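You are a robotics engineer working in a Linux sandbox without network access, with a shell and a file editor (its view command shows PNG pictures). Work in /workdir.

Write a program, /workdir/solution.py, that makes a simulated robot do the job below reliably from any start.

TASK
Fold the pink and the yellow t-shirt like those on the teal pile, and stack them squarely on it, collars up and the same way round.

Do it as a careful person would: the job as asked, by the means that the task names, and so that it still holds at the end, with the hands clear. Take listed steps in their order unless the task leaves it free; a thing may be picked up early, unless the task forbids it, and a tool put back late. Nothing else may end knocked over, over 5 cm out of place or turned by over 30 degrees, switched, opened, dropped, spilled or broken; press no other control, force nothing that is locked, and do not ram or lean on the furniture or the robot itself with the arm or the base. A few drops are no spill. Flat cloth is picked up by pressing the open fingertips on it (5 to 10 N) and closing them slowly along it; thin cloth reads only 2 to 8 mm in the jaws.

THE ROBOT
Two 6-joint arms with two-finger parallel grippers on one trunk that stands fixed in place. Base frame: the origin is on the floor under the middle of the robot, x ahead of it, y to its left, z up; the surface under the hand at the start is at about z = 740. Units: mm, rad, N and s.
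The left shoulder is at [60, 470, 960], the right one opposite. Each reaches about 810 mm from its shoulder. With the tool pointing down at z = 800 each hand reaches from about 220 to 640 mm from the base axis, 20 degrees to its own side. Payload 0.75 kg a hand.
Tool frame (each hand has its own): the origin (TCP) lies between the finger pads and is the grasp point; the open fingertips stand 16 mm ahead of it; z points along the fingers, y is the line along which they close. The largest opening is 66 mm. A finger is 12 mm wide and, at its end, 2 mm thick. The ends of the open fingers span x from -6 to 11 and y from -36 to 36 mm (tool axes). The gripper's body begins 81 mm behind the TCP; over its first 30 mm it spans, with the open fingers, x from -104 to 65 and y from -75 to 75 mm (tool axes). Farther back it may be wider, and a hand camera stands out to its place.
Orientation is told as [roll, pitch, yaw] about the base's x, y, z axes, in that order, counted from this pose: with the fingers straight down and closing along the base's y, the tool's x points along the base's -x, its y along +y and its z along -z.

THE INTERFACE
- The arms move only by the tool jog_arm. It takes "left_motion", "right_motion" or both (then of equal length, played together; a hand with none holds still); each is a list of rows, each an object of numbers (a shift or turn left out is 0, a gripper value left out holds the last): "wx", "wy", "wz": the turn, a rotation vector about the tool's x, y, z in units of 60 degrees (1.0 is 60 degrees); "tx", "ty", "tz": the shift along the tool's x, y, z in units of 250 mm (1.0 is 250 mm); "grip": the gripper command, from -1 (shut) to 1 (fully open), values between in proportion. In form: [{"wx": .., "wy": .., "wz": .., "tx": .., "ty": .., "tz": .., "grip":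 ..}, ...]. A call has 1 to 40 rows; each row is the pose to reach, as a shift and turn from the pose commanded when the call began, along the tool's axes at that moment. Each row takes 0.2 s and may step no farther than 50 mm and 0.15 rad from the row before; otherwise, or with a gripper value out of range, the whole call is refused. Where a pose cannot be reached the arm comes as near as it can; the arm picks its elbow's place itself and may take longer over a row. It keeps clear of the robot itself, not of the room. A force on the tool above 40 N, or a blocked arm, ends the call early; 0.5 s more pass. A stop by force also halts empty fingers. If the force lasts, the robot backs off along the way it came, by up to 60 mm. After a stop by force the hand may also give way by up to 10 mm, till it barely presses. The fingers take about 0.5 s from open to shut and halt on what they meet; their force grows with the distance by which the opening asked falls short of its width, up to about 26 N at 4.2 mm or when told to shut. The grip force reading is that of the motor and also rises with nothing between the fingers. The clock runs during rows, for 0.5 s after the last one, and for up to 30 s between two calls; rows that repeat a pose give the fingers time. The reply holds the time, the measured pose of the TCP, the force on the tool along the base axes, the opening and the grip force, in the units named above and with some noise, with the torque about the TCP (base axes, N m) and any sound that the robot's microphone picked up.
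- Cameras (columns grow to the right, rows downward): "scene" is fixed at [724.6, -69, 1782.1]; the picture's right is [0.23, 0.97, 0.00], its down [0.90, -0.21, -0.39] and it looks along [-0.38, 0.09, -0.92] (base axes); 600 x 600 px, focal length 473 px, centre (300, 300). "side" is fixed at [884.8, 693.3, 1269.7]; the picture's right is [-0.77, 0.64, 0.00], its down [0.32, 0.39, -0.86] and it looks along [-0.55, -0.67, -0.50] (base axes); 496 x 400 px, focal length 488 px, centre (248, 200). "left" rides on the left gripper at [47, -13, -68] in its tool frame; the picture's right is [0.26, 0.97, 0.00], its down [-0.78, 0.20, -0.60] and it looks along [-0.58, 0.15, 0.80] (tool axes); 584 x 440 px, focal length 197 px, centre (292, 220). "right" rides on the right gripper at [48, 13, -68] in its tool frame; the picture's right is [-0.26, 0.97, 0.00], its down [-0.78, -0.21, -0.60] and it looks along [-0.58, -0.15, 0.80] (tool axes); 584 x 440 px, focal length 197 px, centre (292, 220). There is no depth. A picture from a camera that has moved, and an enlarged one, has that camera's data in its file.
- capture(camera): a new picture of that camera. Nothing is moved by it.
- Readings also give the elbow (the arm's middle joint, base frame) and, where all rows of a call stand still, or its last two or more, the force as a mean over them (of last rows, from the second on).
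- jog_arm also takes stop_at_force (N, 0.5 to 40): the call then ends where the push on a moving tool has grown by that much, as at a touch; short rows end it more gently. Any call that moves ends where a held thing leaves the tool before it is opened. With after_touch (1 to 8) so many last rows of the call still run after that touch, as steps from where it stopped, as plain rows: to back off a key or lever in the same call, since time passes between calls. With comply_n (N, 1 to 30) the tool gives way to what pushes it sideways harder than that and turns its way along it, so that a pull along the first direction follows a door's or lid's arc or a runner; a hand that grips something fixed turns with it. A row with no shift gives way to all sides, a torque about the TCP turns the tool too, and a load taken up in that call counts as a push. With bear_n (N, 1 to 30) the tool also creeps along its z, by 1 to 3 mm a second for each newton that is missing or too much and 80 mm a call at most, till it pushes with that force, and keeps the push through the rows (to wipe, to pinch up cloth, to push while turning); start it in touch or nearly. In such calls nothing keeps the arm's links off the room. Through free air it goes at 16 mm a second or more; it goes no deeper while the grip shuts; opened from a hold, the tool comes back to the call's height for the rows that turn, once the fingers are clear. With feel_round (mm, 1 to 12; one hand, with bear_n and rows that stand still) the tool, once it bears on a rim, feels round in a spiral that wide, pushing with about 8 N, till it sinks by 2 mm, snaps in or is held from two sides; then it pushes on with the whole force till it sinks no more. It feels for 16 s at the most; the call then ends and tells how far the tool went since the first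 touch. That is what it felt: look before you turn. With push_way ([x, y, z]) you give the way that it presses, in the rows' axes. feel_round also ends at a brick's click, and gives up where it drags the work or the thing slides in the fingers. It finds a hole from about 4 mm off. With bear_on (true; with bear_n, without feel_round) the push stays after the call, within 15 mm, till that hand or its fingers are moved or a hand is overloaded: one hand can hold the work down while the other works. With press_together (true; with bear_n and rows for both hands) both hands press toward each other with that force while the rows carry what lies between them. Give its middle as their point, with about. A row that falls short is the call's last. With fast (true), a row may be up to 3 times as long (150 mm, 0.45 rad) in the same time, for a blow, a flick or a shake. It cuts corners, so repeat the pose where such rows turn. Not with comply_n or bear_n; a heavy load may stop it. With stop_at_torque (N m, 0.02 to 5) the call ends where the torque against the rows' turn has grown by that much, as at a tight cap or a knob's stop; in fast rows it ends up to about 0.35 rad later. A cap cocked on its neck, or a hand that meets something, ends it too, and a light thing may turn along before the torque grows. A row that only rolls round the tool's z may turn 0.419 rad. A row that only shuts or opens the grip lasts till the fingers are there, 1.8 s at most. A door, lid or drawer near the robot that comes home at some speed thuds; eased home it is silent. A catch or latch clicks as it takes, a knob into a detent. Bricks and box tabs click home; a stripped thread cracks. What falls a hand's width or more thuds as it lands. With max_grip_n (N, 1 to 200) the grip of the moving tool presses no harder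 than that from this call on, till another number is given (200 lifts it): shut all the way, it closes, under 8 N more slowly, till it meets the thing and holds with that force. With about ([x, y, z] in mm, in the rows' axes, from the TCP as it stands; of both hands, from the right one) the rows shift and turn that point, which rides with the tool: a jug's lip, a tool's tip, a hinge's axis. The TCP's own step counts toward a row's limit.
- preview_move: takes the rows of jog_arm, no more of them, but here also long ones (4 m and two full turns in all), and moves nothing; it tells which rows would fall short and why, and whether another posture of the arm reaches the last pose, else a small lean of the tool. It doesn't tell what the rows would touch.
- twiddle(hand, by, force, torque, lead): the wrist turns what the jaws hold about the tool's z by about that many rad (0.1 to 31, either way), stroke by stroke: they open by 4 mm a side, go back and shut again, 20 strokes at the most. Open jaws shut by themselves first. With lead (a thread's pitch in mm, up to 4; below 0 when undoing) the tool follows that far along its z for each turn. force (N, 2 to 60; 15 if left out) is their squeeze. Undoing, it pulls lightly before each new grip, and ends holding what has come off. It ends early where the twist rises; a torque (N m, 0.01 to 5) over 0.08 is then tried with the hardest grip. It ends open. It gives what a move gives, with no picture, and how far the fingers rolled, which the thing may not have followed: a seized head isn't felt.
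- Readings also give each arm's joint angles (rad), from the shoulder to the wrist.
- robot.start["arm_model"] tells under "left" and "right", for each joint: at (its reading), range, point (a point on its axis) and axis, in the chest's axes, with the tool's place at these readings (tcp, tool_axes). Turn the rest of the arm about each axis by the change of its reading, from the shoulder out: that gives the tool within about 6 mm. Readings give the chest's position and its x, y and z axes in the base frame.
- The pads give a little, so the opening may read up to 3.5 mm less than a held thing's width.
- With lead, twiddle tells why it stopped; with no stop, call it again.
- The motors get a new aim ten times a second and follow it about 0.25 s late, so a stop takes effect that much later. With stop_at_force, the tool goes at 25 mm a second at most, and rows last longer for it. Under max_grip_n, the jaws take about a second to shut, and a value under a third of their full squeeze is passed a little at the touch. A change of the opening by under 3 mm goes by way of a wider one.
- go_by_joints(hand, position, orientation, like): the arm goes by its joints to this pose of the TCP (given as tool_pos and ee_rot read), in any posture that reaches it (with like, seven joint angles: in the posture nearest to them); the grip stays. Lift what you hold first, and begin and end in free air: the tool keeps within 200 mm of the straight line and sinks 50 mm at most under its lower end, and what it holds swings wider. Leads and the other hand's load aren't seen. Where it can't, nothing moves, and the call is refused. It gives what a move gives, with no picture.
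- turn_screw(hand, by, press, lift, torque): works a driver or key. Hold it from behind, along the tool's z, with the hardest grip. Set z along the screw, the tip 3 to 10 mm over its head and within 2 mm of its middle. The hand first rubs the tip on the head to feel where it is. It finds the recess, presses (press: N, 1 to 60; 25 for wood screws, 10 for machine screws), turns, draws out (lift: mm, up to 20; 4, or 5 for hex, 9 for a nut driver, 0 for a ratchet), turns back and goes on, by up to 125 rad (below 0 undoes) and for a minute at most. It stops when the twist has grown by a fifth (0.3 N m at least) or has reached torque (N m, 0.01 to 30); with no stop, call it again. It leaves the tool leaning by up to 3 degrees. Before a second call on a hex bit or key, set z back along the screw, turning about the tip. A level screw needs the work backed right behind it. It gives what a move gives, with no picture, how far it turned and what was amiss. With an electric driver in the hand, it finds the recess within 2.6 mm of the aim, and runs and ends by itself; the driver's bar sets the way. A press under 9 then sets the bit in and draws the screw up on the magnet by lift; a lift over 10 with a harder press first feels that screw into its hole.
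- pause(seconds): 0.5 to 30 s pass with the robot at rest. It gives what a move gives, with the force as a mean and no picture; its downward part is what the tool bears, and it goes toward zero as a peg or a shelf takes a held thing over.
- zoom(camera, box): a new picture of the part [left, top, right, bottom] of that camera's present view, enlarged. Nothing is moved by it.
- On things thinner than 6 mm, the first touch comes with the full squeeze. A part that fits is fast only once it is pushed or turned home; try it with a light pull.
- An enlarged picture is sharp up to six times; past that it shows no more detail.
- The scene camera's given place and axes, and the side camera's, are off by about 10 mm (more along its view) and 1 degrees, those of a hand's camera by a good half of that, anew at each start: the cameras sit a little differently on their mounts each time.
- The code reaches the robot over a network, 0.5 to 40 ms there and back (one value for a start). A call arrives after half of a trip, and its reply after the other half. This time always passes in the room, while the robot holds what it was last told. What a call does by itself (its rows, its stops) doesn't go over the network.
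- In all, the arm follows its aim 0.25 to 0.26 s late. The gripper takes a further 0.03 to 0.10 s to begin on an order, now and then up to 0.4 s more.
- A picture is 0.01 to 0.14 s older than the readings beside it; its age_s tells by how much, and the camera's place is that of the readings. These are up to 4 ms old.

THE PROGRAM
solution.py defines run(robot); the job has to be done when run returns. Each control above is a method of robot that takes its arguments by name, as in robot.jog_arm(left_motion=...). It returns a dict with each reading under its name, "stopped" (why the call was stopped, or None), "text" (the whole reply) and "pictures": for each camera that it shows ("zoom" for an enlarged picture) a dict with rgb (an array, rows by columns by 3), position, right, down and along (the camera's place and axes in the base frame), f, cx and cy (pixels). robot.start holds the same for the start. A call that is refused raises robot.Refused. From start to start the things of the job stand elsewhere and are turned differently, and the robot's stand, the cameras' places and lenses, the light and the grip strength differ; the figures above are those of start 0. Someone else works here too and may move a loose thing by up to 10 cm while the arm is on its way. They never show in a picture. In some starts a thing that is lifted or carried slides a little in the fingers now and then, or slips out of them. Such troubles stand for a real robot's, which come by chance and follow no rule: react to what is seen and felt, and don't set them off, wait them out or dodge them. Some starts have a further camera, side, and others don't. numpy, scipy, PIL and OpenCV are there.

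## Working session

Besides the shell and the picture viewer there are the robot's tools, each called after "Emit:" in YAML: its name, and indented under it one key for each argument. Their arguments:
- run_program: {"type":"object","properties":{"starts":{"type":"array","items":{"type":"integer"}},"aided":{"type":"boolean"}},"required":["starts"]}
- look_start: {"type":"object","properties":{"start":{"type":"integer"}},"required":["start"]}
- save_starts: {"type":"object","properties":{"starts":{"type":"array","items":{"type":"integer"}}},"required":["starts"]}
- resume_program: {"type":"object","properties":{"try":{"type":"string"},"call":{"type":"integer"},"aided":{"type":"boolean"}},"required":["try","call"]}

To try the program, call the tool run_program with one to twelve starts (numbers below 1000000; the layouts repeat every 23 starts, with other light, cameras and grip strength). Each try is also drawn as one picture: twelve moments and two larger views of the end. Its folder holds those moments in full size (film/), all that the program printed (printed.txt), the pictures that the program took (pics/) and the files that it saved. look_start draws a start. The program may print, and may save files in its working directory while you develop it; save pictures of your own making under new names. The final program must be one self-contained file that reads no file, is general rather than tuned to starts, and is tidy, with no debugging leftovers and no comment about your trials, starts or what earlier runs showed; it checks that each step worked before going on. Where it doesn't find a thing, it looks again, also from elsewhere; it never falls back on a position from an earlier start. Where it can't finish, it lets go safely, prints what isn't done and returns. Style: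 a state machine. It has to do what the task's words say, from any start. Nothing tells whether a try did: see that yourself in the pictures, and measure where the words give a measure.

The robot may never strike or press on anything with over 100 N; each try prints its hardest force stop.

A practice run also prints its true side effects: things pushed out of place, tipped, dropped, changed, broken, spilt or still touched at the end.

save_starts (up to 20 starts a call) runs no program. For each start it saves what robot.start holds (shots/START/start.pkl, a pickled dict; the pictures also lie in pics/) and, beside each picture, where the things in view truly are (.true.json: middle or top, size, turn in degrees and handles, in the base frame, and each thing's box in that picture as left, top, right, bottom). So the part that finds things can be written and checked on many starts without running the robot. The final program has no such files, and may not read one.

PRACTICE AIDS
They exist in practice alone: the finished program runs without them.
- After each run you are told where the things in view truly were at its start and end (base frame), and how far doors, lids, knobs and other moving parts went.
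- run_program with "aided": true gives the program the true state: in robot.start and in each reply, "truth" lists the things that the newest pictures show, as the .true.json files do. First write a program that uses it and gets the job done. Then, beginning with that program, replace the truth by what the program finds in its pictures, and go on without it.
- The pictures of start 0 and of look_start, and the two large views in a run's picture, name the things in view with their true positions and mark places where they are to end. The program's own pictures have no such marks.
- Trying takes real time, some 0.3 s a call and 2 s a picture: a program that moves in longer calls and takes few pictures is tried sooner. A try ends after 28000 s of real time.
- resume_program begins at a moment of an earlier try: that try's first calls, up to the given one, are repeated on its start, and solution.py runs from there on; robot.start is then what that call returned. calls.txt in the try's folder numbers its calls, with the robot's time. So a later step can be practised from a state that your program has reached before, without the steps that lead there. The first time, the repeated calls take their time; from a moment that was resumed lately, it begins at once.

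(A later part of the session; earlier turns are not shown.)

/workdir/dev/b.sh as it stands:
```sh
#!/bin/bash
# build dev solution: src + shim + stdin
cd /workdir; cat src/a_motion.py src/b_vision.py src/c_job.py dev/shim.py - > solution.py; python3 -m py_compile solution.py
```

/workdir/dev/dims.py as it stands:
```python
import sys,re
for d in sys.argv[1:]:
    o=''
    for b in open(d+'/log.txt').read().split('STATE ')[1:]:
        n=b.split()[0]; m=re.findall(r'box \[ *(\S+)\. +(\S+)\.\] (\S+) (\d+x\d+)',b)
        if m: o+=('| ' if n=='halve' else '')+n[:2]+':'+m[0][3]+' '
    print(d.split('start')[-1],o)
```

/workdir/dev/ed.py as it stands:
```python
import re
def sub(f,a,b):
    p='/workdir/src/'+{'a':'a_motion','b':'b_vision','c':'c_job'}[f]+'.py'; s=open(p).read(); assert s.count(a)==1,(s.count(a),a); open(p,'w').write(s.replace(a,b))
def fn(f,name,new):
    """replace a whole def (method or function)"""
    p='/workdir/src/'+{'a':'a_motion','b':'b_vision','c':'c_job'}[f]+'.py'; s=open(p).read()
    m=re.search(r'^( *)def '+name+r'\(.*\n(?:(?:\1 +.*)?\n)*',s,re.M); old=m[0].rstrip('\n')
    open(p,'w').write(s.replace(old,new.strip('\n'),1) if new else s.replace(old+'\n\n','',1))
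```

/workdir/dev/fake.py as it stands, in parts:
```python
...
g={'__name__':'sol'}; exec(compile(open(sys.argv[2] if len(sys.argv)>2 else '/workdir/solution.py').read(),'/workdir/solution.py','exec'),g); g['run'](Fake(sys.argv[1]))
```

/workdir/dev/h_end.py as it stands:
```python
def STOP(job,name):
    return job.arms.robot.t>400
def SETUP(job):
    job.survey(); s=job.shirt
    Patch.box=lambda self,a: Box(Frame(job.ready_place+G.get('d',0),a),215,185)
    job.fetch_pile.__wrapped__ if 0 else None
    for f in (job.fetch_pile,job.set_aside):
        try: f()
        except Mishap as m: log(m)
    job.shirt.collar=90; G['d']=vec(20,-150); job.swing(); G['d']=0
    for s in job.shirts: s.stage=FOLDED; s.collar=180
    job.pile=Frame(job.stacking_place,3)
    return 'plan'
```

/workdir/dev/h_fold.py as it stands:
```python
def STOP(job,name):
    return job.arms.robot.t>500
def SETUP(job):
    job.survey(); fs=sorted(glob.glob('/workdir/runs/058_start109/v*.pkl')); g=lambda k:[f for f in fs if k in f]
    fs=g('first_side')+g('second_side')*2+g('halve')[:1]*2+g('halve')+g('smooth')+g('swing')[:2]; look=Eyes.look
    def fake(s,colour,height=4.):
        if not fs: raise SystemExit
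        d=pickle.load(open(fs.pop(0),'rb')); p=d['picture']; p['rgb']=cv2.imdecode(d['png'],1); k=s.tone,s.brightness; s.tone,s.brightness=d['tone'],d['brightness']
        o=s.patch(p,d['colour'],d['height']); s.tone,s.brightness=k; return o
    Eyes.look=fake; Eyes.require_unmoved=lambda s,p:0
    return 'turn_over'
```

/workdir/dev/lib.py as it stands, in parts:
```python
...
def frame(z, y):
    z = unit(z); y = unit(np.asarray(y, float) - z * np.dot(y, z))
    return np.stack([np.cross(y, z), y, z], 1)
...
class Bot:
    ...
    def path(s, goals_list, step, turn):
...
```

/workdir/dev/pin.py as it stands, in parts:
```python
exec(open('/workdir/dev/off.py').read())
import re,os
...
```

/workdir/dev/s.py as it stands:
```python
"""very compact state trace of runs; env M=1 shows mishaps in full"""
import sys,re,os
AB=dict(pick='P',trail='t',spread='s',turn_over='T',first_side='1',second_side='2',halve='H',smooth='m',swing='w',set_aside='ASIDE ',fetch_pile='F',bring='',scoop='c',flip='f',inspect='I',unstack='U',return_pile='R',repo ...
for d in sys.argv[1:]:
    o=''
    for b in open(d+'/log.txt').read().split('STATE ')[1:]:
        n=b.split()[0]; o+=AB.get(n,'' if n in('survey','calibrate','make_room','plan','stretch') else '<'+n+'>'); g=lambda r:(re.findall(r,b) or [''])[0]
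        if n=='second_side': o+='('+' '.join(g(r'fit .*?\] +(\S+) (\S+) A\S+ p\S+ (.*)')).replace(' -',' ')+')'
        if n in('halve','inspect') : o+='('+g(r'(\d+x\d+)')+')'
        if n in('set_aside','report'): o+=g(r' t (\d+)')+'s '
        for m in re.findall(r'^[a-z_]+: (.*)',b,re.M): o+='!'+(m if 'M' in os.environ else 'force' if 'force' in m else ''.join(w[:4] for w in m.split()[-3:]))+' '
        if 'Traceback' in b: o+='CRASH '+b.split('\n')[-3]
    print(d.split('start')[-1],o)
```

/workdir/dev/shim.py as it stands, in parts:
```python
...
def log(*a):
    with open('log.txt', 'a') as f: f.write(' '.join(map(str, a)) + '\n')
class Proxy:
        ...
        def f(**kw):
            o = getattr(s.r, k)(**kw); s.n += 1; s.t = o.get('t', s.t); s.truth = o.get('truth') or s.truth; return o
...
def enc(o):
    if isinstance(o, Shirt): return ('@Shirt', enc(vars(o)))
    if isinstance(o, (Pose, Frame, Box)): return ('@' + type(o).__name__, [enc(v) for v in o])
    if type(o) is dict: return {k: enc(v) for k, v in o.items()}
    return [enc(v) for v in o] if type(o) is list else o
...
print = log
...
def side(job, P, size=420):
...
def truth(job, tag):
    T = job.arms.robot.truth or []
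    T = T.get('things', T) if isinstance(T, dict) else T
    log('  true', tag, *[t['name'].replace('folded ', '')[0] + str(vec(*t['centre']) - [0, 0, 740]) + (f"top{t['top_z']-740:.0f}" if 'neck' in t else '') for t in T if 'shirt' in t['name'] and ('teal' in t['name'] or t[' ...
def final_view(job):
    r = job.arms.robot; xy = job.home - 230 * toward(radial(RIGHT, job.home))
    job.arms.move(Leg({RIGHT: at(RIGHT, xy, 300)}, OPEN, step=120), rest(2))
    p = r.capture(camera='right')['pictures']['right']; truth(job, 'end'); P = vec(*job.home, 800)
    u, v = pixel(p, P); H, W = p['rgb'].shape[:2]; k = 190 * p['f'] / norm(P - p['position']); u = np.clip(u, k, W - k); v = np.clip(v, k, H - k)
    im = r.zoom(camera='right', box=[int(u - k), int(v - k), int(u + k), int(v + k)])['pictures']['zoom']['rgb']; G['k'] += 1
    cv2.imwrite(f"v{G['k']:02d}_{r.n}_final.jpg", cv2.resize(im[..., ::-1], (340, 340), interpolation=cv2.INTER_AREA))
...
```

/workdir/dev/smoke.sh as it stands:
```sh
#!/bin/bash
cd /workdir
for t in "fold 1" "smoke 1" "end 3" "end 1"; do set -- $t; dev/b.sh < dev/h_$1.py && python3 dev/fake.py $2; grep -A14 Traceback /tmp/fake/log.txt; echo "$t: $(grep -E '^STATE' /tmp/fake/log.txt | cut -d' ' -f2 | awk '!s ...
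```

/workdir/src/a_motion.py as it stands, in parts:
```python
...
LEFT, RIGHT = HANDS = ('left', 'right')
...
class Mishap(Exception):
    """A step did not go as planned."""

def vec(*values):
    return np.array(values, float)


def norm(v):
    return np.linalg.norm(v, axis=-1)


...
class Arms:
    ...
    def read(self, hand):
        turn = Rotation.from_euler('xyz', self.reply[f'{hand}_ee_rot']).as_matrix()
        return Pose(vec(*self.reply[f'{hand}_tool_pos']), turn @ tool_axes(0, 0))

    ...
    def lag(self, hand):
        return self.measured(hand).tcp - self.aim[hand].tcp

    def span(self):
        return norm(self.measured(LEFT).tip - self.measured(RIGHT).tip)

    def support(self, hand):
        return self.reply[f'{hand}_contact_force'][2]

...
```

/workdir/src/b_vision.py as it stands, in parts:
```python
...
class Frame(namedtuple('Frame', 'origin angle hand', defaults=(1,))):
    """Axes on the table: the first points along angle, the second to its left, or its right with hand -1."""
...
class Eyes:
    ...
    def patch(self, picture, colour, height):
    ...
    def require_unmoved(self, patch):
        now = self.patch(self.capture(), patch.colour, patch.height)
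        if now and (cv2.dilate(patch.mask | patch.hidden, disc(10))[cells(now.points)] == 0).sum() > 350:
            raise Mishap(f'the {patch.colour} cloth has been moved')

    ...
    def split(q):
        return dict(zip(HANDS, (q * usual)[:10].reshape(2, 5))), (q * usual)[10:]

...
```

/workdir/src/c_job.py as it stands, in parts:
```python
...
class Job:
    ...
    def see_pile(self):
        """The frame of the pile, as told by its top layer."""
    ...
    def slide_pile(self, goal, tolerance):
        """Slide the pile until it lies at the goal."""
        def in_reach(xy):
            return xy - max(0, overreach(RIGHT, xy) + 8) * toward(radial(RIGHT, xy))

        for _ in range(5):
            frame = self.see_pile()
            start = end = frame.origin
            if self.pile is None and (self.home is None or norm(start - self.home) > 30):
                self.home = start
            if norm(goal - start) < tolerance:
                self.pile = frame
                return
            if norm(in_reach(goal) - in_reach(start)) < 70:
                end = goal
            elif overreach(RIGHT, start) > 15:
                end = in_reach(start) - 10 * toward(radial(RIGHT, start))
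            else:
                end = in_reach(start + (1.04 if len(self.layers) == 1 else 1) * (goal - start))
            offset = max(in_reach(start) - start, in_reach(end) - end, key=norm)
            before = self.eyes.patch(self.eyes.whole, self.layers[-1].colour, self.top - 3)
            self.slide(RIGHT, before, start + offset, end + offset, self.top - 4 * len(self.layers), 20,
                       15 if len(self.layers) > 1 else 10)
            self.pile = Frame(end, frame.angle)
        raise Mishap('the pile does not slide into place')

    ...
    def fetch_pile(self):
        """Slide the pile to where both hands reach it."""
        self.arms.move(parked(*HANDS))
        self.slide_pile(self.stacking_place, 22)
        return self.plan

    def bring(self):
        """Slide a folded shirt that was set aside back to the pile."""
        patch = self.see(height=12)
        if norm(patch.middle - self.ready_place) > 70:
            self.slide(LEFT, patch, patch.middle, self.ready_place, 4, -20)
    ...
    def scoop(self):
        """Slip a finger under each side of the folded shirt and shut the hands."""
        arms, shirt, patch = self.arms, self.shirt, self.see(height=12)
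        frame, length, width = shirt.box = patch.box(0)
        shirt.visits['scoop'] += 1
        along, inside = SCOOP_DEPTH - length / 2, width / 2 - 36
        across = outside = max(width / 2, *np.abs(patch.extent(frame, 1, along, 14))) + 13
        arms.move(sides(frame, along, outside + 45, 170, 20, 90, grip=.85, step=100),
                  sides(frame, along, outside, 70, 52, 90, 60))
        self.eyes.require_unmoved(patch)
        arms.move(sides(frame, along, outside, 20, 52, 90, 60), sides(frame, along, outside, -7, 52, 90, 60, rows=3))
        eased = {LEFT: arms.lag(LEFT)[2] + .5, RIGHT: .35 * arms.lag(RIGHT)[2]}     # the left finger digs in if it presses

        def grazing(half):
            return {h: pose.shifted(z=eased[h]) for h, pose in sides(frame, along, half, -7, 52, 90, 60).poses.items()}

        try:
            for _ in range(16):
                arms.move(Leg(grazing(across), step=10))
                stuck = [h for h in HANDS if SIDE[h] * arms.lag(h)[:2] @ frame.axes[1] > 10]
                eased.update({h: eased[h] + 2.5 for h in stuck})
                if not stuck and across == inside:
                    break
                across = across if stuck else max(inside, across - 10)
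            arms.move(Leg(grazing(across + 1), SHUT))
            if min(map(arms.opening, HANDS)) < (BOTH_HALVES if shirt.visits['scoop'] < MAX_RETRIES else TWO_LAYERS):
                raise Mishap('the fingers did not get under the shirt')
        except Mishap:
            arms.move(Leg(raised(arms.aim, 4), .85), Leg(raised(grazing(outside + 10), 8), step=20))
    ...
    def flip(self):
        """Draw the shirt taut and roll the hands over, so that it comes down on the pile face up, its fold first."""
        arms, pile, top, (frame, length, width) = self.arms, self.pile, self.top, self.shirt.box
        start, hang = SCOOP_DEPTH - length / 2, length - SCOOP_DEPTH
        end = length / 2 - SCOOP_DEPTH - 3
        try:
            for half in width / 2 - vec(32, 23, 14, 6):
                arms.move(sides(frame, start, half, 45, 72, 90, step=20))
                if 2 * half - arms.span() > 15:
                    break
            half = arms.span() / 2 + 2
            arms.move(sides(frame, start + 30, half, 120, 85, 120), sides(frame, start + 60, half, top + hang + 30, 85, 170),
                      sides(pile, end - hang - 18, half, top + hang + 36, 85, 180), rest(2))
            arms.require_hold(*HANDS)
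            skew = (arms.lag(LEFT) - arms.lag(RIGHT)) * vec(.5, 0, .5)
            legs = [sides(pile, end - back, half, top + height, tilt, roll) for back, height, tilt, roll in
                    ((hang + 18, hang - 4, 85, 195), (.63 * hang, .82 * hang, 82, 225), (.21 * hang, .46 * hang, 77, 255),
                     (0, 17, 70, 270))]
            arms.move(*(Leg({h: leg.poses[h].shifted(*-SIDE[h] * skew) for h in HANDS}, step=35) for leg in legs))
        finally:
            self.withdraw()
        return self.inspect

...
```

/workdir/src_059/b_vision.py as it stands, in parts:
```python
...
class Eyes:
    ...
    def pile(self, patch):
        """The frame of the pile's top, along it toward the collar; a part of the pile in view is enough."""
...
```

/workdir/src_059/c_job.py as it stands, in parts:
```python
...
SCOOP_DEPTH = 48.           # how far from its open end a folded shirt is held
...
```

```bash
cd /workdir; cat > dev/sc.py <<'E'
import sys,re
for d in sys.argv[1:]:
    for b in open(d+'/log.txt').read().split('STATE ')[1:]:
        if b.startswith('scoop'):
            for h in 'lr':
                R=re.findall(h+r':\[(.*?)\] e\[(.*?)\] Fz(\S+) w(\S+)',b); f=lambda s:[int(float(v)) for v in s.split()]
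                R=[r for r in R if f(r[0])[2]<125]
                if h=='l' or 'R' in __import__('os').environ: print(d.split('start')[-1],h,' '.join(f'{f(e)[1]}/{f(e)[2]}/{F}' for p,e,F,w in R[:9]),'z',[f(r[0])[2] for r in R[1:-1:3]],'n',len(R),'w',min((float(r[3]) for r in R),default=0))
E
python3 dev/sc.py runs/059*
```

```text
116 l -2/8/4 -2/10/20 -2/4/4 10/5/12 0/0/-2 0/-3/-7 z [26, 27] n 6 w 59.4
116 l 2/6/3 4/9/24 4/3/10 15/3/19 14/2/1 13/1/1 3/0/2 3/0/3 3/0/4 z [26, 26, 28, 28, 28, 28] n 18 w 1.7
116 l 3/6/3 4/9/24 3/3/9 15/4/4 14/2/15 14/1/9 13/0/3 3/-2/-1 4/-1/1 z [26, 27, 27, 28, 29] n 16 w 5.7
117 l 0/5/3 1/8/23 1/3/8 10/4/15 0/0/-2 1/-3/-6 z [25, 26] n 6 w 59.0
117 l 3/2/3 4/7/26 4/3/14 14/4/24 12/2/14 12/1/7 12/0/6 11/-2/0 6/0/2 z [24, 25, 25, 27, 27, 27] n 18 w 4.1
117 l 2/2/3 4/8/22 3/3/10 14/4/17 13/2/14 12/1/9 12/-1/6 10/-2/-0 6/-1/1 z [24, 25, 25, 26, 26] n 17 w 4.1
121 l 1/-8/4 0/0/2 z [] n 2 w 60.7
121 l -1/2/3 1/10/35 1/3/12 13/3/26 13/2/24 12/1/18 12/-1/15 12/-2/13 2/-2/2 z [27, 27, 28, 31, 31, 31] n 18 w 2.9
121 l 1/3/4 2/10/31 2/3/10 14/4/23 14/2/23 14/1/20 13/-1/16 4/-1/4 2/-1/5 z [27, 28, 29, 29, 28] n 15 w 8.5
121 l -2/0/4 1/10/29 1/4/10 12/4/17 12/2/17 12/1/15 11/0/6 2/1/5 2/0/5 z [27, 28, 29, 28, 28] n 15 w 5.3
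121 l -1/1/4 1/11/30 0/4/13 13/4/21 13/2/18 11/1/14 11/-1/12 11/-2/7 2/-1/4 z [27, 28, 28, 29, 29, 29] n 18 w 3.8
121 l 1/1/3 3/11/28 2/4/10 14/4/15 14/2/14 13/1/11 13/0/9 11/-2/3 1/-3/0 z [27, 28, 28, 28] n 13 w 4.4
124 l -4/10/4 -4/10/12 -4/8/8 7/8/2 13/9/3 8/7/1 5/6/9 -1/6/5 -2/6/4 z [26, 27, 27, 27, 27] n 16 w 7.9
124 l -4/7/3 -5/9/12 -5/8/5 6/8/11 6/8/17 8/8/4 5/7/1 -2/7/2 -1/8/4 z [26, 27, 27] n 10 w 9.3
125 l -3/-1/3 0/0/2 z [] n 2 w 60.7
125 l 1/3/3 3/9/32 2/3/12 14/4/23 13/2/19 13/1/14 9/0/1 3/1/4 3/1/5 z [26, 26, 28, 28, 28, 28] n 18 w 3.9
125 l -2/4/2 0/9/29 0/3/12 13/3/23 12/2/22 12/0/18 11/-1/15 6/-1/5 2/0/5 z [26, 26, 27, 28, 29] n 17 w 3.8
126 l -4/5/4 -2/9/25 -3/3/8 9/4/17 0/0/-0 -1/-4/-7 z [26, 27] n 6 w 59.2
126 l 3/1/4 3/9/28 3/3/8 13/4/19 11/2/9 11/1/6 11/-1/4 8/-2/-2 4/-1/1 z [26, 27, 27, 28, 28, 29] n 18 w 5.0
126 l 0/2/4 1/10/25 1/3/9 12/3/13 11/2/1 15/2/4 10/1/3 8/-1/1 6/-1/2 z [27, 27, 27, 27, 27] n 17 w 5.4
```

```bash
cd /workdir; cat > /tmp/e.py <<'E'
import sys; sys.path.insert(0,'/workdir/dev')
from ed import *
sub('c',"eased = {LEFT: arms.lag(LEFT)[2] + .5, RIGHT: .35 * arms.lag(RIGHT)[2]}     # the left finger digs in if it presses","eased = {h: arms.support(h) / 2.7 for h in HANDS}       # a finger that presses digs in and sticks")
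sub('c',"along, inside = SCOOP_DEPTH - length / 2, width / 2 - 36","along, inside = SCOOP_DEPTH - length / 2, max(46, width / 2 - 40)")
sub('c',"eased[h] + 2.5","eased[h] + 2")
sub('c',"for half in width / 2 - vec(32, 23, 14, 6):","for half in width / 2 - vec(34, 27, 20, 13):")
sub('c',"if 2 * half - arms.span() > 15:","if 2 * half - arms.span() > 13:")
E
python3 /tmp/e.py; sed -i "s/g('second_side')\*2+g('halve')\[:1\]\*2/g('second_side')*1+g('halve')[:1]*4/" dev/h_fold.py; sed -i "s/    job.shirt.collar=90;/    log(job.look_down(RIGHT,vec(700,-400),'teal',39)); job.shirt.collar=90;/" dev/h_end.py; cat dev/fake.py; time dev/smoke.sh
```

```text
"""smoke test: fake.py START [file]; perfect arms, static picture"""
import sys,os,pickle,numpy as np,cv2,runpy
from scipy.spatial.transform import Rotation as R
class Fake:
    class Refused(Exception): pass
    def __init__(s,n):
        s.start=pickle.load(open(f'/workdir/shots/{n}/start.pkl','rb')); s.r={k:v for k,v in s.start.items() if k!='pictures'}; s.r.update(stopped=None,text='')
        s.B=np.diag([-1.,1,-1]); s.p={h:np.array(s.r[h+'_tool_pos']) for h in('left','right')}; s.a={h:R.from_euler('xyz',s.r[h+'_ee_rot']).as_matrix()@s.B for h in s.p}
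    def jog_arm(s,fast=False,**k):
        s.r=dict(s.r); n=0
        for h in s.p:
            p0,a0=s.p[h],s.a[h]
            for row in k.get(h+'_motion',[]):
                p=p0+a0@[250*row.get(q,0) for q in('tx','ty','tz')]; a=a0@R.from_rotvec([np.pi/3*row.get(q,0) for q in('wx','wy','wz')]).as_matrix()
                if np.linalg.norm(p-s.p[h])>50*(1+2*fast) or R.from_matrix(a@s.a[h].T).magnitude()>.15*(1+2*fast): raise s.Refused('long row')
                s.p[h],s.a[h]=p,a; n=len(k[h+'_motion'])
                if 'grip' in row: s.r[h+'_gripper_width']=round(max(6*(p[2]<815),33*(row['grip']+1)),1)
            z=max(0,740-(s.p[h]+s.a[h]@[2.5,0,16])[2]+8.5*abs(s.a[h][2,0])); s.r[h+'_contact_force']=[0,0,1.5*z]
            s.r[h+'_tool_pos']=list(s.p[h]+[0,0,z]); s.r[h+'_ee_rot']=list(R.from_matrix(s.a[h]@s.B).as_euler('xyz'))
        s.r['t']+=.2*n+.5
        if s.r['t']>600: raise SystemExit('600 s')
        return s.r
    def pause(s,**k): return s.r
    def capture(s,camera): return {**s.r,'pictures':{camera:s.start['pictures'][camera]}}
    def zoom(s,camera,box):
        p=dict(s.start['pictures'][camera]); l,t,r,b=box; k=600/(r-l); p.update(rgb=cv2.resize(p['rgb'][t:b,l:r],(600,600)),f=p['f']*k,cx=(p['cx']-l)*k,cy=(p['cy']-t)*k)
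        return {**s.r,'pictures':{'zoom':p}}
os.makedirs('/tmp/fake',exist_ok=True); os.chdir('/tmp/fake'); os.system('rm -f /tmp/fake/*')
g={'__name__':'sol'}; exec(compile(open(sys.argv[2] if len(sys.argv)>2 else '/workdir/solution.py').read(),'/workdir/solution.py','exec'),g); g['run'](Fake(sys.argv[1]))
Traceback (most recent call last):
  File "/workdir/solution.py", line 1498, in run
    job.run(getattr(job, SETUP(job) or state)); log('END', r.t)
                         ~~~~~^^^^^
  File "/workdir/solution.py", line 1535, in SETUP
    job.survey(); fs=sorted(glob.glob('/workdir/runs/058_start109/v*.pkl')); g=lambda k:[f for f in fs if k in f]
    ~~~~~~~~~~^^
  File "/workdir/solution.py", line 1470, in g
    pickle.dump(G['hist'], open('state.pkl', 'wb'))
    ~~~~~~~~~~~^^^^^^^^^^^^^^^^^^^^^^^^^^^^^^^^^^^^
_pickle.PicklingError: Can't pickle <class 'sol.Layer'>: import of module 'sol' failed

fold 1: survey 
Traceback (most recent call last):
  File "/workdir/solution.py", line 1498, in run
    job.run(getattr(job, SETUP(job) or state)); log('END', r.t)
                         ~~~~~^^^^^
  File "/workdir/solution.py", line 1535, in SETUP
    job.survey(); fs=sorted(glob.glob('/workdir/runs/056_start1/v*.pkl'))[4:]; fs=fs[:2]+['/workdir/runs/056_start16/'+f for f in sorted(__import__('os').listdir('/workdir/runs/056_start16')) if f.endswith('spread.pkl')][:3]+fs[2:]; look=Eyes.look
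    ~~~~~~~~~~^^
  File "/workdir/solution.py", line 1470, in g
    pickle.dump(G['hist'], open('state.pkl', 'wb'))
    ~~~~~~~~~~~^^^^^^^^^^^^^^^^^^^^^^^^^^^^^^^^^^^^
_pickle.PicklingError: Can't pickle <class 'sol.Layer'>: import of module 'sol' failed

smoke 1: survey 
Traceback (most recent call last):
  File "/workdir/solution.py", line 1498, in run
    job.run(getattr(job, SETUP(job) or state)); log('END', r.t)
                         ~~~~~^^^^^
  File "/workdir/solution.py", line 1535, in SETUP
    job.survey(); s=job.shirt
    ~~~~~~~~~~^^
  File "/workdir/solution.py", line 1470, in g
    pickle.dump(G['hist'], open('state.pkl', 'wb'))
    ~~~~~~~~~~~^^^^^^^^^^^^^^^^^^^^^^^^^^^^^^^^^^^^
_pickle.PicklingError: Can't pickle <class 'sol.Layer'>: import of module 'sol' failed

end 3: survey 
Traceback (most recent call last):
  File "/workdir/solution.py", line 1498, in run
    job.run(getattr(job, SETUP(job) or state)); log('END', r.t)
                         ~~~~~^^^^^
  File "/workdir/solution.py", line 1535, in SETUP
    job.survey(); s=job.shirt
    ~~~~~~~~~~^^
  File "/workdir/solution.py", line 1470, in g
    pickle.dump(G['hist'], open('state.pkl', 'wb'))
    ~~~~~~~~~~~^^^^^^^^^^^^^^^^^^^^^^^^^^^^^^^^^^^^
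_pickle.PicklingError: Can't pickle <class 'sol.Layer'>: import of module 'sol' failed

end 1: survey 
real	0m1.882s
user	0m2.455s
sys	0m0.207s
```

```bash
cd /workdir; cat > /tmp/e.py <<'E'
import sys; sys.path.insert(0,'/workdir/dev')
from ed import *
sub('a','''def vec(*values):''','''class Moved(Mishap):
    """Someone else has moved the thing that the hand was going for."""


def vec(*values):''')
sub('b',"raise Mishap(f'the {patch.colour} cloth has been moved')","raise Moved(f'the {patch.colour} cloth has been moved')")
sub('c','''            frame = self.see_pile()
            start = end = frame.origin
            if self.pile is None and (self.home is None or norm(start - self.home) > 30):
                self.home = start
            if norm(goal - start) < tolerance:
                self.pile = frame
                return''','''            self.pile = self.see_pile()
            start = end = self.pile.origin
            if self.home is None:
                self.home = start
            if norm(goal - start) < tolerance:
                return''')
sub('c','''            self.pile = Frame(end, frame.angle)
''','')
sub('c','''        self.slide_pile(self.stacking_place, 22)
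''','''        try:
            self.slide_pile(self.stacking_place, 22)
        except Moved:
            if norm(self.pile.origin - self.home) < 30:
                self.home = self.pile = None
            raise
''')
E
python3 /tmp/e.py; sed -i "s/isinstance(o, (Pose, Frame, Box))/isinstance(o, (Pose, Frame, Box, Layer))/" dev/shim.py; time dev/smoke.sh
```

```text
fold 1: survey turn_over first_side second_side stretch spread 
smoke 1: survey plan pick trail stretch spread turn_over 
spread: no side of the shirt was found
trail: the trailing end is out of reach
end 3: survey fetch_pile set_aside swing plan bring scoop flip inspect unstack return_pile pick trail 
trail: the trailing end is out of reach
end 1: survey fetch_pile set_aside swing plan bring scoop flip inspect unstack return_pile pick trail 
trail: the trailing end is out of reach
real	0m31.088s
user	0m32.081s
sys	0m0.840s
```

```bash
cd /workdir; ls runs/059_start124/v*.pkl | sed 's/.*\///; s/.pkl//' | tr '\n' ' '; python3 - <<'E'
import re
s=open('/workdir/dev/h_fold.py').read()
s=s.replace('058_start109','059_start124')
s=re.sub(r"fs=g\('first_side'\).*; look","fs=g('turn_over')[-1:]+g('first_side')[-1:]+g('second_side')[-3:]+g('halve')[-2:-1]*3+g('halve')[-1:]+g('smooth')[-1:]+g('swing')[2:4]; look",s)
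open('/workdir/dev/h_fold.py','w').write(s)
E
dev/b.sh < dev/h_fold.py; python3 dev/fake.py 4; grep -A14 Traceback /tmp/fake/log.txt; grep -E "^STATE|^[a-z_]+:" /tmp/fake/log.txt | cut -c1-70 | tr '\n' ';'
```

```text
v01_4_survey v02_6_survey v03_51_make_room v04_59_pick v05_66_trail v06_76_spread v07_87_spread v08_97_spread v09_101_turn_over v10_110_turn_over v11_118_spread v12_122_turn_over v13_131_first_side v14_136_second_side v15_144_second_side v16_147_second_side v17_152_halve v18_158_halve v19_163_smooth v20_168_swing v21_173_swing v22_175_set_aside v23_183_pick v24_190_trail v25_200_spread v26_209_spread v27_213_turn_over v28_221_first_side v29_226_second_side v30_232_second_side v31_235_second_side v32_240_halve v33_246_halve v34_251_smooth v35_256_swing v36_261_swing v37_264_fetch_pile v38_266_fetch_pile v39_274_fetch_pile v40_276_bring v41_278_swing v42_280_scoop v45_309_inspect v46_311_bring v47_319_swing v48_321_scoop v51_342_inspect v52_344_unstack v53_355_return_pile v54_363_return_pile v55_371_return_pile v56_379_return_pile v57_387_return_pile v58_397_return_pile v59_405_return_pile v60_413_return_pile v61_421_return_pile v62_429_return_pile STATE survey call 0 t 0;STATE turn_over call 6 t 1.7000000000000002;STATE first_side call 8 t 5.1000000000000005;STATE second_side call 13 t 16.200000000000003;STATE square_up call 21 t 27.2;STATE halve call 23 t 32.6;STATE smooth call 29 t 43.400000000000006;STATE swing call 32 t 52.1;STATE swing call 34 t 58.900000000000006;STATE set_aside call 34 t 58.900000000000006;
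```

```bash
cd /workdir; cat > dev/h2.py <<'E'
def STOP(job,name):
    if name=='flip': side(job,(*job.ready_place,780))
    if name=='inspect': side(job,(*job.pile.origin,790),330); truth(job,'')
    if name=='report' and job.home is not None: final_view(job)
    return job.arms.robot.t>(380 if name=='pick' else 430 if name in('trail','stretch') else 560)
E
dev/b.sh < dev/h2.py
```

```text
(no output)
```

Emit:
run_program:
  starts: [128,129,130,131,133,134,135,136,137,141,142,144]
  aided: true

```text
start 128: the program ran to its end; ended at 440 s after 368 calls; force stops 0; side effects: none; picture: runs/063_start128/film.png
truly, at the start (base frame, mm): pink t-shirt middle [426.0, 336.0, 766.0], its own corners (two of the hem, then the upper outer ends) [[444.0, 334.0, 741.0], [398.0, 382.0, 741.0], [368.0, 412.0, 745.0], [507.0, 280.0, 741.0]], the middle of its top edge [399.0, 448.0, 741.0], 24% lying open; yellow t-shirt middle [392.0, -418.0, 766.0], its own corners (two of the hem, then the upper outer ends) [[379.0, -404.0, 741.0], [383.0, -471.0, 741.0], [385.0, -513.0, 745.0], [368.0, -322.0, 741.0]], the middle of its top edge [339.0, -520.0, 741.0], 24% lying open
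truly, at the end (base frame, mm): pink t-shirt middle [636.0, -379.0, 815.0], its own corners (two of the hem, then the upper outer ends) [[731.0, -315.0, 817.0], [747.0, -451.0, 796.0], [623.0, -344.0, 809.0], [659.0, -416.0, 804.0]], the middle of its top edge [739.0, -379.0, 803.0], 27% lying open; yellow t-shirt middle [639.0, -372.0, 793.0], its own corners (two of the hem, then the upper outer ends) [[736.0, -318.0, 783.0], [717.0, -403.0, 783.0], [632.0, -336.0, 794.0], [661.0, -373.0, 786.0]], the middle of its top edge [742.0, -378.0, 784.0], 25% lying open; folded teal t-shirt middle [640.0, -373.0, 771.0], turned -87.0 degrees; folded teal t-shirt middle [660.0, -371.0, 750.0], turned -89.0 degrees

start 129: the program ran to its end; ended at 540 s after 486 calls; force stops 4, the hardest at 54 N; side effects: none; picture: runs/063_start129/film.png
truly, at the start (base frame, mm): pink t-shirt middle [436.0, 349.0, 766.0], its own corners (two of the hem, then the upper outer ends) [[455.0, 348.0, 741.0], [406.0, 393.0, 741.0], [375.0, 422.0, 745.0], [521.0, 296.0, 741.0]], the middle of its top edge [404.0, 459.0, 741.0], 24% lying open; yellow t-shirt middle [357.0, -345.0, 766.0], its own corners (two of the hem, then the upper outer ends) [[339.0, -338.0, 741.0], [370.0, -397.0, 741.0], [390.0, -434.0, 745.0], [295.0, -268.0, 741.0]], the middle of its top edge [351.0, -460.0, 741.0], 24% lying open
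truly, at the end (base frame, mm): pink t-shirt middle [626.0, -371.0, 813.0], its own corners (two of the hem, then the upper outer ends) [[716.0, -322.0, 809.0], [683.0, -455.0, 808.0], [625.0, -314.0, 823.0], [634.0, -377.0, 803.0]], the middle of its top edge [727.0, -365.0, 791.0], 27% lying open; yellow t-shirt middle [638.0, -374.0, 791.0], its own corners (two of the hem, then the upper outer ends) [[729.0, -317.0, 783.0], [712.0, -450.0, 783.0], [679.0, -396.0, 787.0], [633.0, -419.0, 795.0]], the middle of its top edge [744.0, -399.0, 786.0], 30% lying open; folded teal t-shirt middle [644.0, -367.0, 771.0], turned -86.0 degrees; folded teal t-shirt middle [662.0, -362.0, 750.0], turned -88.0 degrees

start 130: the program ran to its end; ended at 568 s after 479 calls; force stops 0; side effects: shirt pile was pushed out of place; picture: runs/063_start130/film.png
truly, at the start (base frame, mm): pink t-shirt middle [441.0, 371.0, 766.0], its own corners (two of the hem, then the upper outer ends) [[460.0, 367.0, 741.0], [418.0, 419.0, 741.0], [392.0, 452.0, 745.0], [516.0, 306.0, 741.0]], the middle of its top edge [426.0, 485.0, 741.0], 24% lying open; yellow t-shirt middle [434.0, -359.0, 766.0], its own corners (two of the hem, then the upper outer ends) [[421.0, -346.0, 741.0], [427.0, -413.0, 741.0], [432.0, -454.0, 745.0], [406.0, -264.0, 741.0]], the middle of its top edge [386.0, -463.0, 741.0], 24% lying open
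truly, at the end (base frame, mm): pink t-shirt middle [442.0, 175.0, 755.0], its own corners (two of the hem, then the upper outer ends) [[355.0, 167.0, 749.0], [408.0, 152.0, 757.0], [423.0, 216.0, 745.0], [440.0, 196.0, 755.0]], the middle of its top edge [337.0, 156.0, 742.0], 26% lying open; yellow t-shirt middle [409.0, -194.0, 795.0], its own corners (two of the hem, then the upper outer ends) [[378.0, -283.0, 769.0], [499.0, -264.0, 784.0], [425.0, -201.0, 782.0], [428.0, -139.0, 788.0]], the middle of its top edge [538.0, -181.0, 783.0], 34% lying open; folded teal t-shirt middle [435.0, -176.0, 771.0], turned -85.0 degrees; folded teal t-shirt middle [448.0, -170.0, 750.0], turned -88.0 degrees

start 131: the program ran to its end; ended at 513 s after 440 calls; force stops 2, the hardest at 46 N; side effects: none; picture: runs/063_start131/film.png
truly, at the start (base frame, mm): pink t-shirt middle [376.0, 415.0, 766.0], its own corners (two of the hem, then the upper outer ends) [[394.0, 409.0, 741.0], [358.0, 466.0, 741.0], [335.0, 501.0, 745.0], [443.0, 343.0, 741.0]], the middle of its top edge [373.0, 530.0, 741.0], 24% lying open; yellow t-shirt middle [312.0, -302.0, 766.0], its own corners (two of the hem, then the upper outer ends) [[295.0, -292.0, 741.0], [319.0, -355.0, 741.0], [334.0, -394.0, 745.0], [260.0, -217.0, 741.0]], the middle of its top edge [292.0, -415.0, 741.0], 24% lying open
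truly, at the end (base frame, mm): pink t-shirt middle [583.0, -345.0, 813.0], its own corners (two of the hem, then the upper outer ends) [[675.0, -291.0, 798.0], [675.0, -374.0, 807.0], [575.0, -328.0, 813.0], [607.0, -320.0, 807.0]], the middle of its top edge [685.0, -331.0, 791.0], 28% lying open; yellow t-shirt middle [583.0, -330.0, 791.0], its own corners (two of the hem, then the upper outer ends) [[679.0, -255.0, 788.0], [670.0, -383.0, 791.0], [570.0, -295.0, 790.0], [614.0, -338.0, 787.0]], the middle of its top edge [692.0, -347.0, 783.0], 30% lying open; folded teal t-shirt middle [595.0, -327.0, 771.0], turned -83.0 degrees; folded teal t-shirt middle [607.0, -317.0, 750.0], turned -85.0 degrees

start 133: the program ran to its end; ended at 392 s after 308 calls; force stops 0; side effects: none; picture: runs/063_start133/film.png
truly, at the start (base frame, mm): pink t-shirt middle [619.0, 335.0, 766.0], its own corners (two of the hem, then the upper outer ends) [[637.0, 329.0, 741.0], [601.0, 386.0, 741.0], [578.0, 421.0, 745.0], [687.0, 263.0, 741.0]], the middle of its top edge [616.0, 450.0, 741.0], 24% lying open; yellow t-shirt middle [529.0, -388.0, 766.0], its own corners (two of the hem, then the upper outer ends) [[517.0, -374.0, 741.0], [517.0, -441.0, 741.0], [517.0, -483.0, 745.0], [510.0, -291.0, 741.0]], the middle of its top edge [470.0, -487.0, 741.0], 24% lying open
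truly, at the end (base frame, mm): pink t-shirt middle [508.0, 500.0, 752.0], its own corners (two of the hem, then the upper outer ends) [[451.0, 527.0, 780.0], [472.0, 465.0, 756.0], [495.0, 545.0, 745.0], [455.0, 528.0, 749.0]], the middle of its top edge [384.0, 496.0, 742.0], 29% lying open; yellow t-shirt middle [527.0, -496.0, 761.0], its own corners (two of the hem, then the upper outer ends) [[502.0, -474.0, 742.0], [515.0, -550.0, 741.0], [515.0, -592.0, 746.0], [509.0, -385.0, 741.0]], the middle of its top edge [471.0, -594.0, 742.0], 25% lying open

start 134: the program ran to its end; ended at 566 s after 474 calls; force stops 0; side effects: shirt pile was pushed out of place; picture: runs/063_start134/film.png
truly, at the start (base frame, mm): pink t-shirt middle [570.0, 234.0, 766.0], its own corners (two of the hem, then the upper outer ends) [[589.0, 232.0, 741.0], [544.0, 280.0, 741.0], [514.0, 311.0, 745.0], [651.0, 176.0, 741.0]], the middle of its top edge [545.0, 346.0, 741.0], 24% lying open; yellow t-shirt middle [468.0, -435.0, 766.0], its own corners (two of the hem, then the upper outer ends) [[456.0, -421.0, 741.0], [454.0, -487.0, 741.0], [454.0, -529.0, 745.0], [451.0, -338.0, 741.0]], the middle of its top edge [407.0, -533.0, 741.0], 24% lying open
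truly, at the end (base frame, mm): pink t-shirt middle [459.0, 497.0, 753.0], its own corners (two of the hem, then the upper outer ends) [[367.0, 505.0, 748.0], [358.0, 462.0, 753.0], [435.0, 518.0, 744.0], [450.0, 509.0, 765.0]], the middle of its top edge [352.0, 497.0, 742.0], 25% lying open; yellow t-shirt middle [441.0, -203.0, 797.0], its own corners (two of the hem, then the upper outer ends) [[541.0, -205.0, 782.0], [475.0, -282.0, 763.0], [461.0, -252.0, 800.0], [425.0, -234.0, 818.0]], the middle of its top edge [529.0, -254.0, 781.0], 25% lying open

start 135: the program ran to its end; ended at 446 s after 328 calls; force stops 0; side effects: yellow shirt is still touched; picture: runs/063_start135/film.png
truly, at the start (base frame, mm): pink t-shirt middle [625.0, 449.0, 766.0], its own corners (two of the hem, then the upper outer ends) [[644.0, 444.0, 741.0], [605.0, 498.0, 741.0], [581.0, 533.0, 745.0], [697.0, 380.0, 741.0]], the middle of its top edge [616.0, 563.0, 741.0], 24% lying open; yellow t-shirt middle [601.0, -428.0, 766.0], its own corners (two of the hem, then the upper outer ends) [[586.0, -416.0, 741.0], [599.0, -482.0, 741.0], [608.0, -523.0, 745.0], [563.0, -337.0, 741.0]], the middle of its top edge [563.0, -537.0, 741.0], 24% lying open
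truly, at the end (base frame, mm): pink t-shirt middle [567.0, 500.0, 753.0], its own corners (two of the hem, then the upper outer ends) [[525.0, 569.0, 789.0], [519.0, 478.0, 759.0], [576.0, 552.0, 745.0], [515.0, 494.0, 760.0]], the middle of its top edge [452.0, 526.0, 742.0], 28% lying open; yellow t-shirt middle [419.0, -185.0, 594.0], its own corners (two of the hem, then the upper outer ends) [[454.0, -234.0, 394.0], [441.0, -167.0, 401.0], [434.0, -129.0, 745.0], [417.0, -200.0, 761.0]], the middle of its top edge [437.0, -132.0, 723.0], 9% lying open

start 136: the program ran to its end; ended at 470 s after 402 calls; force stops 0; side effects: none; picture: runs/063_start136/film.png
truly, at the start (base frame, mm): pink t-shirt middle [535.0, 285.0, 766.0], its own corners (two of the hem, then the upper outer ends) [[553.0, 280.0, 741.0], [516.0, 335.0, 741.0], [492.0, 370.0, 745.0], [606.0, 216.0, 741.0]], the middle of its top edge [528.0, 400.0, 741.0], 24% lying open; yellow t-shirt middle [479.0, -517.0, 766.0], its own corners (two of the hem, then the upper outer ends) [[467.0, -503.0, 741.0], [467.0, -570.0, 741.0], [467.0, -612.0, 745.0], [460.0, -420.0, 741.0]], the middle of its top edge [420.0, -616.0, 741.0], 24% lying open
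truly, at the end (base frame, mm): pink t-shirt middle [716.0, -471.0, 811.0], its own corners (two of the hem, then the upper outer ends) [[810.0, -410.0, 811.0], [627.0, -397.0, 791.0], [752.0, -506.0, 797.0], [765.0, -451.0, 808.0]], the middle of its top edge [841.0, -455.0, 785.0], 34% lying open; yellow t-shirt middle [728.0, -484.0, 792.0], its own corners (two of the hem, then the upper outer ends) [[826.0, -435.0, 783.0], [839.0, -526.0, 783.0], [757.0, -488.0, 787.0], [731.0, -527.0, 795.0]], the middle of its top edge [829.0, -482.0, 783.0], 27% lying open; folded teal t-shirt middle [738.0, -476.0, 771.0], turned -85.0 degrees; folded teal t-shirt middle [750.0, -468.0, 750.0], turned -88.0 degrees

start 137: the program ran to its end; ended at 432 s after 302 calls; force stops 0; side effects: yellow shirt is still touched; picture: runs/063_start137/film.png
truly, at the start (base frame, mm): pink t-shirt middle [327.0, 230.0, 766.0], its own corners (two of the hem, then the upper outer ends) [[346.0, 229.0, 741.0], [297.0, 274.0, 741.0], [266.0, 302.0, 745.0], [412.0, 178.0, 741.0]], the middle of its top edge [295.0, 340.0, 741.0], 24% lying open; yellow t-shirt middle [286.0, -540.0, 766.0], its own corners (two of the hem, then the upper outer ends) [[272.0, -527.0, 741.0], [278.0, -593.0, 741.0], [283.0, -635.0, 745.0], [258.0, -445.0, 741.0]], the middle of its top edge [236.0, -644.0, 741.0], 24% lying open
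truly, at the end (base frame, mm): pink t-shirt middle [433.0, 479.0, 755.0], its own corners (two of the hem, then the upper outer ends) [[396.0, 475.0, 771.0], [340.0, 457.0, 768.0], [454.0, 533.0, 751.0], [467.0, 510.0, 756.0]], the middle of its top edge [329.0, 514.0, 742.0], 25% lying open; yellow t-shirt middle [435.0, -40.0, 749.0], its own corners (two of the hem, then the upper outer ends) [[399.0, 109.0, 749.0], [475.0, 124.0, 742.0], [652.0, -5.0, 746.0], [297.0, -209.0, 765.0]], the middle of its top edge [490.0, -182.0, 744.0], 67% lying open; laundry basket middle [693.0, 364.0, 775.0], turned -81.0 degrees; folded teal t-shirt middle [555.0, -590.0, 750.0], turned -91.0 degrees; folded teal t-shirt middle [545.0, -594.0, 771.0], turned -89.0 degrees

start 141: the program ran to its end; ended at 417 s after 308 calls; force stops 0; side effects: none; picture: runs/063_start141/film.png
truly, at the start (base frame, mm): pink t-shirt middle [630.0, 354.0, 766.0], its own corners (two of the hem, then the upper outer ends) [[646.0, 345.0, 741.0], [621.0, 407.0, 741.0], [605.0, 446.0, 745.0], [684.0, 271.0, 741.0]], the middle of its top edge [647.0, 468.0, 741.0], 24% lying open; yellow t-shirt middle [550.0, -397.0, 766.0], its own corners (two of the hem, then the upper outer ends) [[535.0, -386.0, 741.0], [550.0, -451.0, 741.0], [561.0, -492.0, 745.0], [508.0, -307.0, 741.0]], the middle of its top edge [516.0, -507.0, 741.0], 24% lying open
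truly, at the end (base frame, mm): pink t-shirt middle [561.0, 491.0, 752.0], its own corners (two of the hem, then the upper outer ends) [[459.0, 562.0, 757.0], [466.0, 433.0, 754.0], [524.0, 458.0, 750.0], [558.0, 459.0, 745.0]], the middle of its top edge [447.0, 473.0, 742.0], 27% lying open; yellow t-shirt middle [541.0, 178.0, 752.0], its own corners (two of the hem, then the upper outer ends) [[443.0, 314.0, 742.0], [445.0, 90.0, 759.0], [490.0, 161.0, 752.0], [548.0, 142.0, 747.0]], the middle of its top edge [429.0, 167.0, 739.0], 35% lying open

start 142: the program ran to its end; ended at 383 s after 257 calls; force stops 3, the hardest at 40 N; side effects: none; picture: runs/063_start142/film.png
truly, at the start (base frame, mm): pink t-shirt middle [646.0, 426.0, 766.0], its own corners (two of the hem, then the upper outer ends) [[665.0, 424.0, 741.0], [617.0, 470.0, 741.0], [586.0, 499.0, 745.0], [730.0, 373.0, 741.0]], the middle of its top edge [614.0, 536.0, 741.0], 24% lying open; yellow t-shirt middle [554.0, -267.0, 766.0], its own corners (two of the hem, then the upper outer ends) [[540.0, -256.0, 741.0], [553.0, -321.0, 741.0], [562.0, -362.0, 745.0], [515.0, -176.0, 741.0]], the middle of its top edge [518.0, -376.0, 741.0], 24% lying open
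truly, at the end (base frame, mm): pink t-shirt middle [568.0, -13.0, 763.0], its own corners (two of the hem, then the upper outer ends) [[489.0, 28.0, 742.0], [666.0, -55.0, 755.0], [516.0, -18.0, 773.0], [513.0, -91.0, 744.0]], the middle of its top edge [583.0, -21.0, 792.0], 23% lying open; yellow t-shirt middle [555.0, -513.0, 760.0], its own corners (two of the hem, then the upper outer ends) [[526.0, -496.0, 742.0], [555.0, -569.0, 741.0], [565.0, -610.0, 746.0], [519.0, -405.0, 741.0]], the middle of its top edge [523.0, -623.0, 742.0], 25% lying open

start 144: the program ran to its end; ended at 490 s after 410 calls; force stops 4, the hardest at 48 N; side effects: none; picture: runs/063_start144/film.png
truly, at the start (base frame, mm): pink t-shirt middle [359.0, 367.0, 766.0], its own corners (two of the hem, then the upper outer ends) [[377.0, 361.0, 741.0], [343.0, 418.0, 741.0], [320.0, 454.0, 745.0], [426.0, 294.0, 741.0]], the middle of its top edge [358.0, 482.0, 741.0], 24% lying open; yellow t-shirt middle [315.0, -416.0, 766.0], its own corners (two of the hem, then the upper outer ends) [[298.0, -408.0, 741.0], [325.0, -469.0, 741.0], [342.0, -507.0, 745.0], [258.0, -335.0, 741.0]], the middle of its top edge [301.0, -530.0, 741.0], 24% lying open; laundry basket middle [720.0, 500.0, 775.0], turned -85.0 degrees
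truly, at the end (base frame, mm): pink t-shirt middle [376.0, 84.0, 767.0], its own corners (two of the hem, then the upper outer ends) [[355.0, 53.0, 750.0], [353.0, 93.0, 741.0], [445.0, 47.0, 747.0], [355.0, 112.0, 763.0]], the middle of its top edge [424.0, 150.0, 755.0], 20% lying open; yellow t-shirt middle [609.0, -436.0, 791.0], its own corners (two of the hem, then the upper outer ends) [[670.0, -393.0, 783.0], [693.0, -492.0, 791.0], [650.0, -401.0, 798.0], [594.0, -477.0, 791.0]], the middle of its top edge [708.0, -412.0, 783.0], 28% lying open
```

```bash
cd /workdir; python3 dev/s.py runs/063*; python3 dev/dims.py runs/063*
```

```text
128 PtssTsT12(-93 100/98 85 93 91)<square_up>H(402x178)mwwASIDE 187s PtssssT12(-93 100/85 88 90 84)<square_up>H(407x175)mwwFwcfI(184x182)wcfI(200x198)REND438s 
129 PtssTsT12(-89 100/100 61 84 91)<square_up>H(398x171)mwwASIDE 183s P!catctheclot PtsssT12(91 100/100 84 92 86)<square_up>H(398x185)mwwFwc!undetheshir c!undetheshir cfI(197x213)wc!undetheshir c!undetheshir cfI(198x191)REND538s 
130 PtssTsT12(-93 100/99 86 98 98)<square_up>H(401x207)PtssTsTsT12(-88 99/97 87 93 88)<square_up>H(387x187)mwwASIDE 298s PtstssT12(87 99/100 82 97 85)<square_up>H(395x181)mwwFwc!undetheshir c!undetheshir cfI(224x221)wc!undetheshir c
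131 PtsssTsT12(-92 100/99 90 98 92)<square_up>H(401x186)mwwASIDE 204s PtssssTsT12(-91 100/98 88 96 88)<square_up>H(408x183)mwwFwc!undetheshir cfI(200x207)wc!undetheshir cfI(202x204)REND510s 
133 PtsssTPtssssTsTsT!thelefthand T!thelefthand T!thelefthand PtssTsTsT12(-89 100/99 80 89 102)<square_up>H(404x191)mwwASIDE 381s P
134 PtsTsTsT12(-93 100/100 83 93 86)<square_up>H(418x170)mwwASIDE 178s PtsssT12(92 100/98 77 94 88)<square_up>H(395x176)mwwFwcf!outofreac !outofreac !outofreac !outofreac I(192x177)!isinview !outofreac !outofreac !outofreac !isinview !outofreac !outofreac !outofreac !isinview !outofreac !outofreac !outofreac R!outofreac !outofreac !outofreac !outofreac R!outofreac !outofreac !outofreac !outofreac R!outofreac !outofreac !outofreac !outofreac END407s !outofreac !outofreac !outofreac !outofreac END411s !outofreac !outofreac !outofreac !outofreac END414s !outofreac !outofreac !outofreac !outofreac R!outofreac !outofreac !outofreac !outofreac END422s !outofreac !outofreac !outofreac !outofreac R!outofreac !outofreac !outofreac !outofreac END429s !outofreac !outofreac !outofreac !outofreac R!outofreac !outofreac !outofreac !outofreac END440s !outofreac !outofreac !outofreac !outofreac R!outofreac !outofreac !outofreac !outofreac END450s !outofreac !outofreac !outofreac !outofreac R!outofreac !outofreac !outofreac !outofreac END460s !outofreac !outofreac !outofreac !outofreac R!outofreac !outofreac !outofreac !outofreac END470s !outofreac !outofreac !outofreac !outofreac R!outofreac !outofreac !outofreac !outofreac END480s !outofreac !outofreac !outofreac !outofreac R!outofreac !outofreac !outofreac !outofreac END490s !outofreac !outofreac !outofreac !outofreac R!outofreac !outofreac !outofreac !outofreac END500s !outofreac !outofreac !outofreac !outofreac R!outofreac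 !outofreac !outofreac !outofreac END510s !outofreac !outofreac !outofreac !outofreac R!outofreac !outofreac !outofreac !outofreac END520s !outofreac !outofreac !outofreac !outofreac R!outofreac !outofreac !outofreac !outofreac END530s !outofreac !outofreac !outofreac !outofreac R!outofreac !outofreac !outofreac !outofreac END540s !outofreac !outofreac !outofreac !outofreac R!outofreac !outofreac !outofreac !outofreac END551s !outofreac !outofreac !outofreac !outofreac R!outofreac !outofreac !outofreac !outofreac END561s !outofreac !outofreac !outofreac !outofreac 
135 PtsssTsT12(-88 100/100 80 100 109)<square_up>H(403x199)mwwASIDE 185s Ptss!catctheclot tsssT!therighhand TsT!therighhand T!therighhand T!therighhand Ptsssstss!catctheclot t
136 PtssTsT12(-97 100/97 99 103 92)<square_up>H(407x193)mwwASIDE 174s PtsssT12(91 100/100 77 100 94)<square_up>H(419x172)mwwFwcfI(194x187)wc!undetheshir c!undetheshir cfI(227x197)REND468s 
137 PtssTsT12(-90 100/99 84 91 90)!catctheclot 2(-90 97/93 85 95 91)<square_up>H(393x173)mwwASIDE 194s Pt!themeasone t!catctheclot t!catctheclot Ptss!themeasone ts!themeasone tssTsT
141 Pt!therighhand tss!outofreac PtssTsT12(91 100/69 80 85 86)<square_up>H(406x170)mwwASIDE 241s Ptss!catctheclot tsssT12(90 100/100 73 90 87)<square_up>H(399x178)mwwP
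142 Pt!catctheclot t!catctheclot tss!catctheclot PtssssT!thelefthand T!thelefthand T!thelefthand Ptssss!outofreac !outofreac !outofreac !outofreac P!catctheclot ts!catctheclot ts!catctheclot ts!catctheclot P
144 PtssTsT12(-92 100/88 98 96 96)<square_up>H(402x191)mwwASIDE 179s PtsssT12(89 100/97 89 105 98)<square_up>H(396x184)mwwFwc!force cfI(191x196)wc!undetheshir cfI(202x223)U!themeasone URP
128 sq:415x176 | ha:402x178 sm:207x184 sw:210x185 sw:211x180 sq:422x173 | ha:407x175 sm:205x183 sw:207x184 sw:210x180 sw:210x180 sc:210x180 in:184x182 sw:210x183 sc:210x183 in:200x198 
129 sq:409x170 | ha:398x171 sm:206x175 sw:211x178 sw:213x177 sq:407x180 | ha:398x185 sm:211x183 sw:211x186 sw:211x182 sw:211x183 sc:211x183 sc:210x181 sc:208x180 in:197x213 sw:212x180 sc:212x180 sc:212x176 sc:212x174 in:198x191 
130 sq:410x175 | ha:401x207 sq:400x186 | ha:387x187 sm:201x208 sw:208x203 sw:209x192 sq:411x178 | ha:395x181 sm:225x193 sw:224x197 sw:227x192 sw:227x193 sc:227x192 sc:224x192 sc:223x191 in:224x221 sw:209x203 sc:209x203 
131 sq:415x183 | ha:401x186 sm:214x188 sw:215x192 sw:208x187 sq:422x182 | ha:408x183 sm:215x185 sw:215x186 sw:213x187 sw:213x187 sc:213x187 sc:214x184 in:200x207 sw:212x194 sc:212x194 sc:211x185 in:202x204 
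133 sq:407x159 | ha:404x191 sm:223x188 sw:222x186 sw:220x181 
134 sq:418x170 | ha:418x170 sm:207x171 sw:207x173 sw:201x171 sq:401x167 | ha:395x176 sm:210x179 sw:211x181 sw:212x179 sw:212x179 sc:212x179 in:192x177 
135 sq:415x165 | ha:403x199 sm:211x200 sw:215x194 sw:212x179 
136 sq:416x160 | ha:407x193 sm:239x196 sw:240x197 sw:226x196 sq:419x172 | ha:419x172 sm:208x184 sw:208x183 sw:207x182 sw:207x182 sc:207x182 in:194x187 sw:230x200 sc:229x200 sc:221x195 sc:219x193 in:227x197 
137 sq:402x177 | ha:393x173 sm:198x180 sw:199x183 sw:199x174 
141 sq:412x165 | ha:406x170 sm:209x172 sw:214x175 sw:214x170 sq:402x150 | ha:399x178 sm:203x203 sw:206x183 sw:204x249 
142 
144 sq:415x191 | ha:402x191 sm:221x195 sw:218x204 sw:219x193 sq:410x181 | ha:396x184 sm:209x187 sw:210x187 sw:210x173 sw:210x173 sc:210x173 sc:210x173 in:191x196 sw:221x200 sc:221x200 sc:220x200 in:202x223 
```

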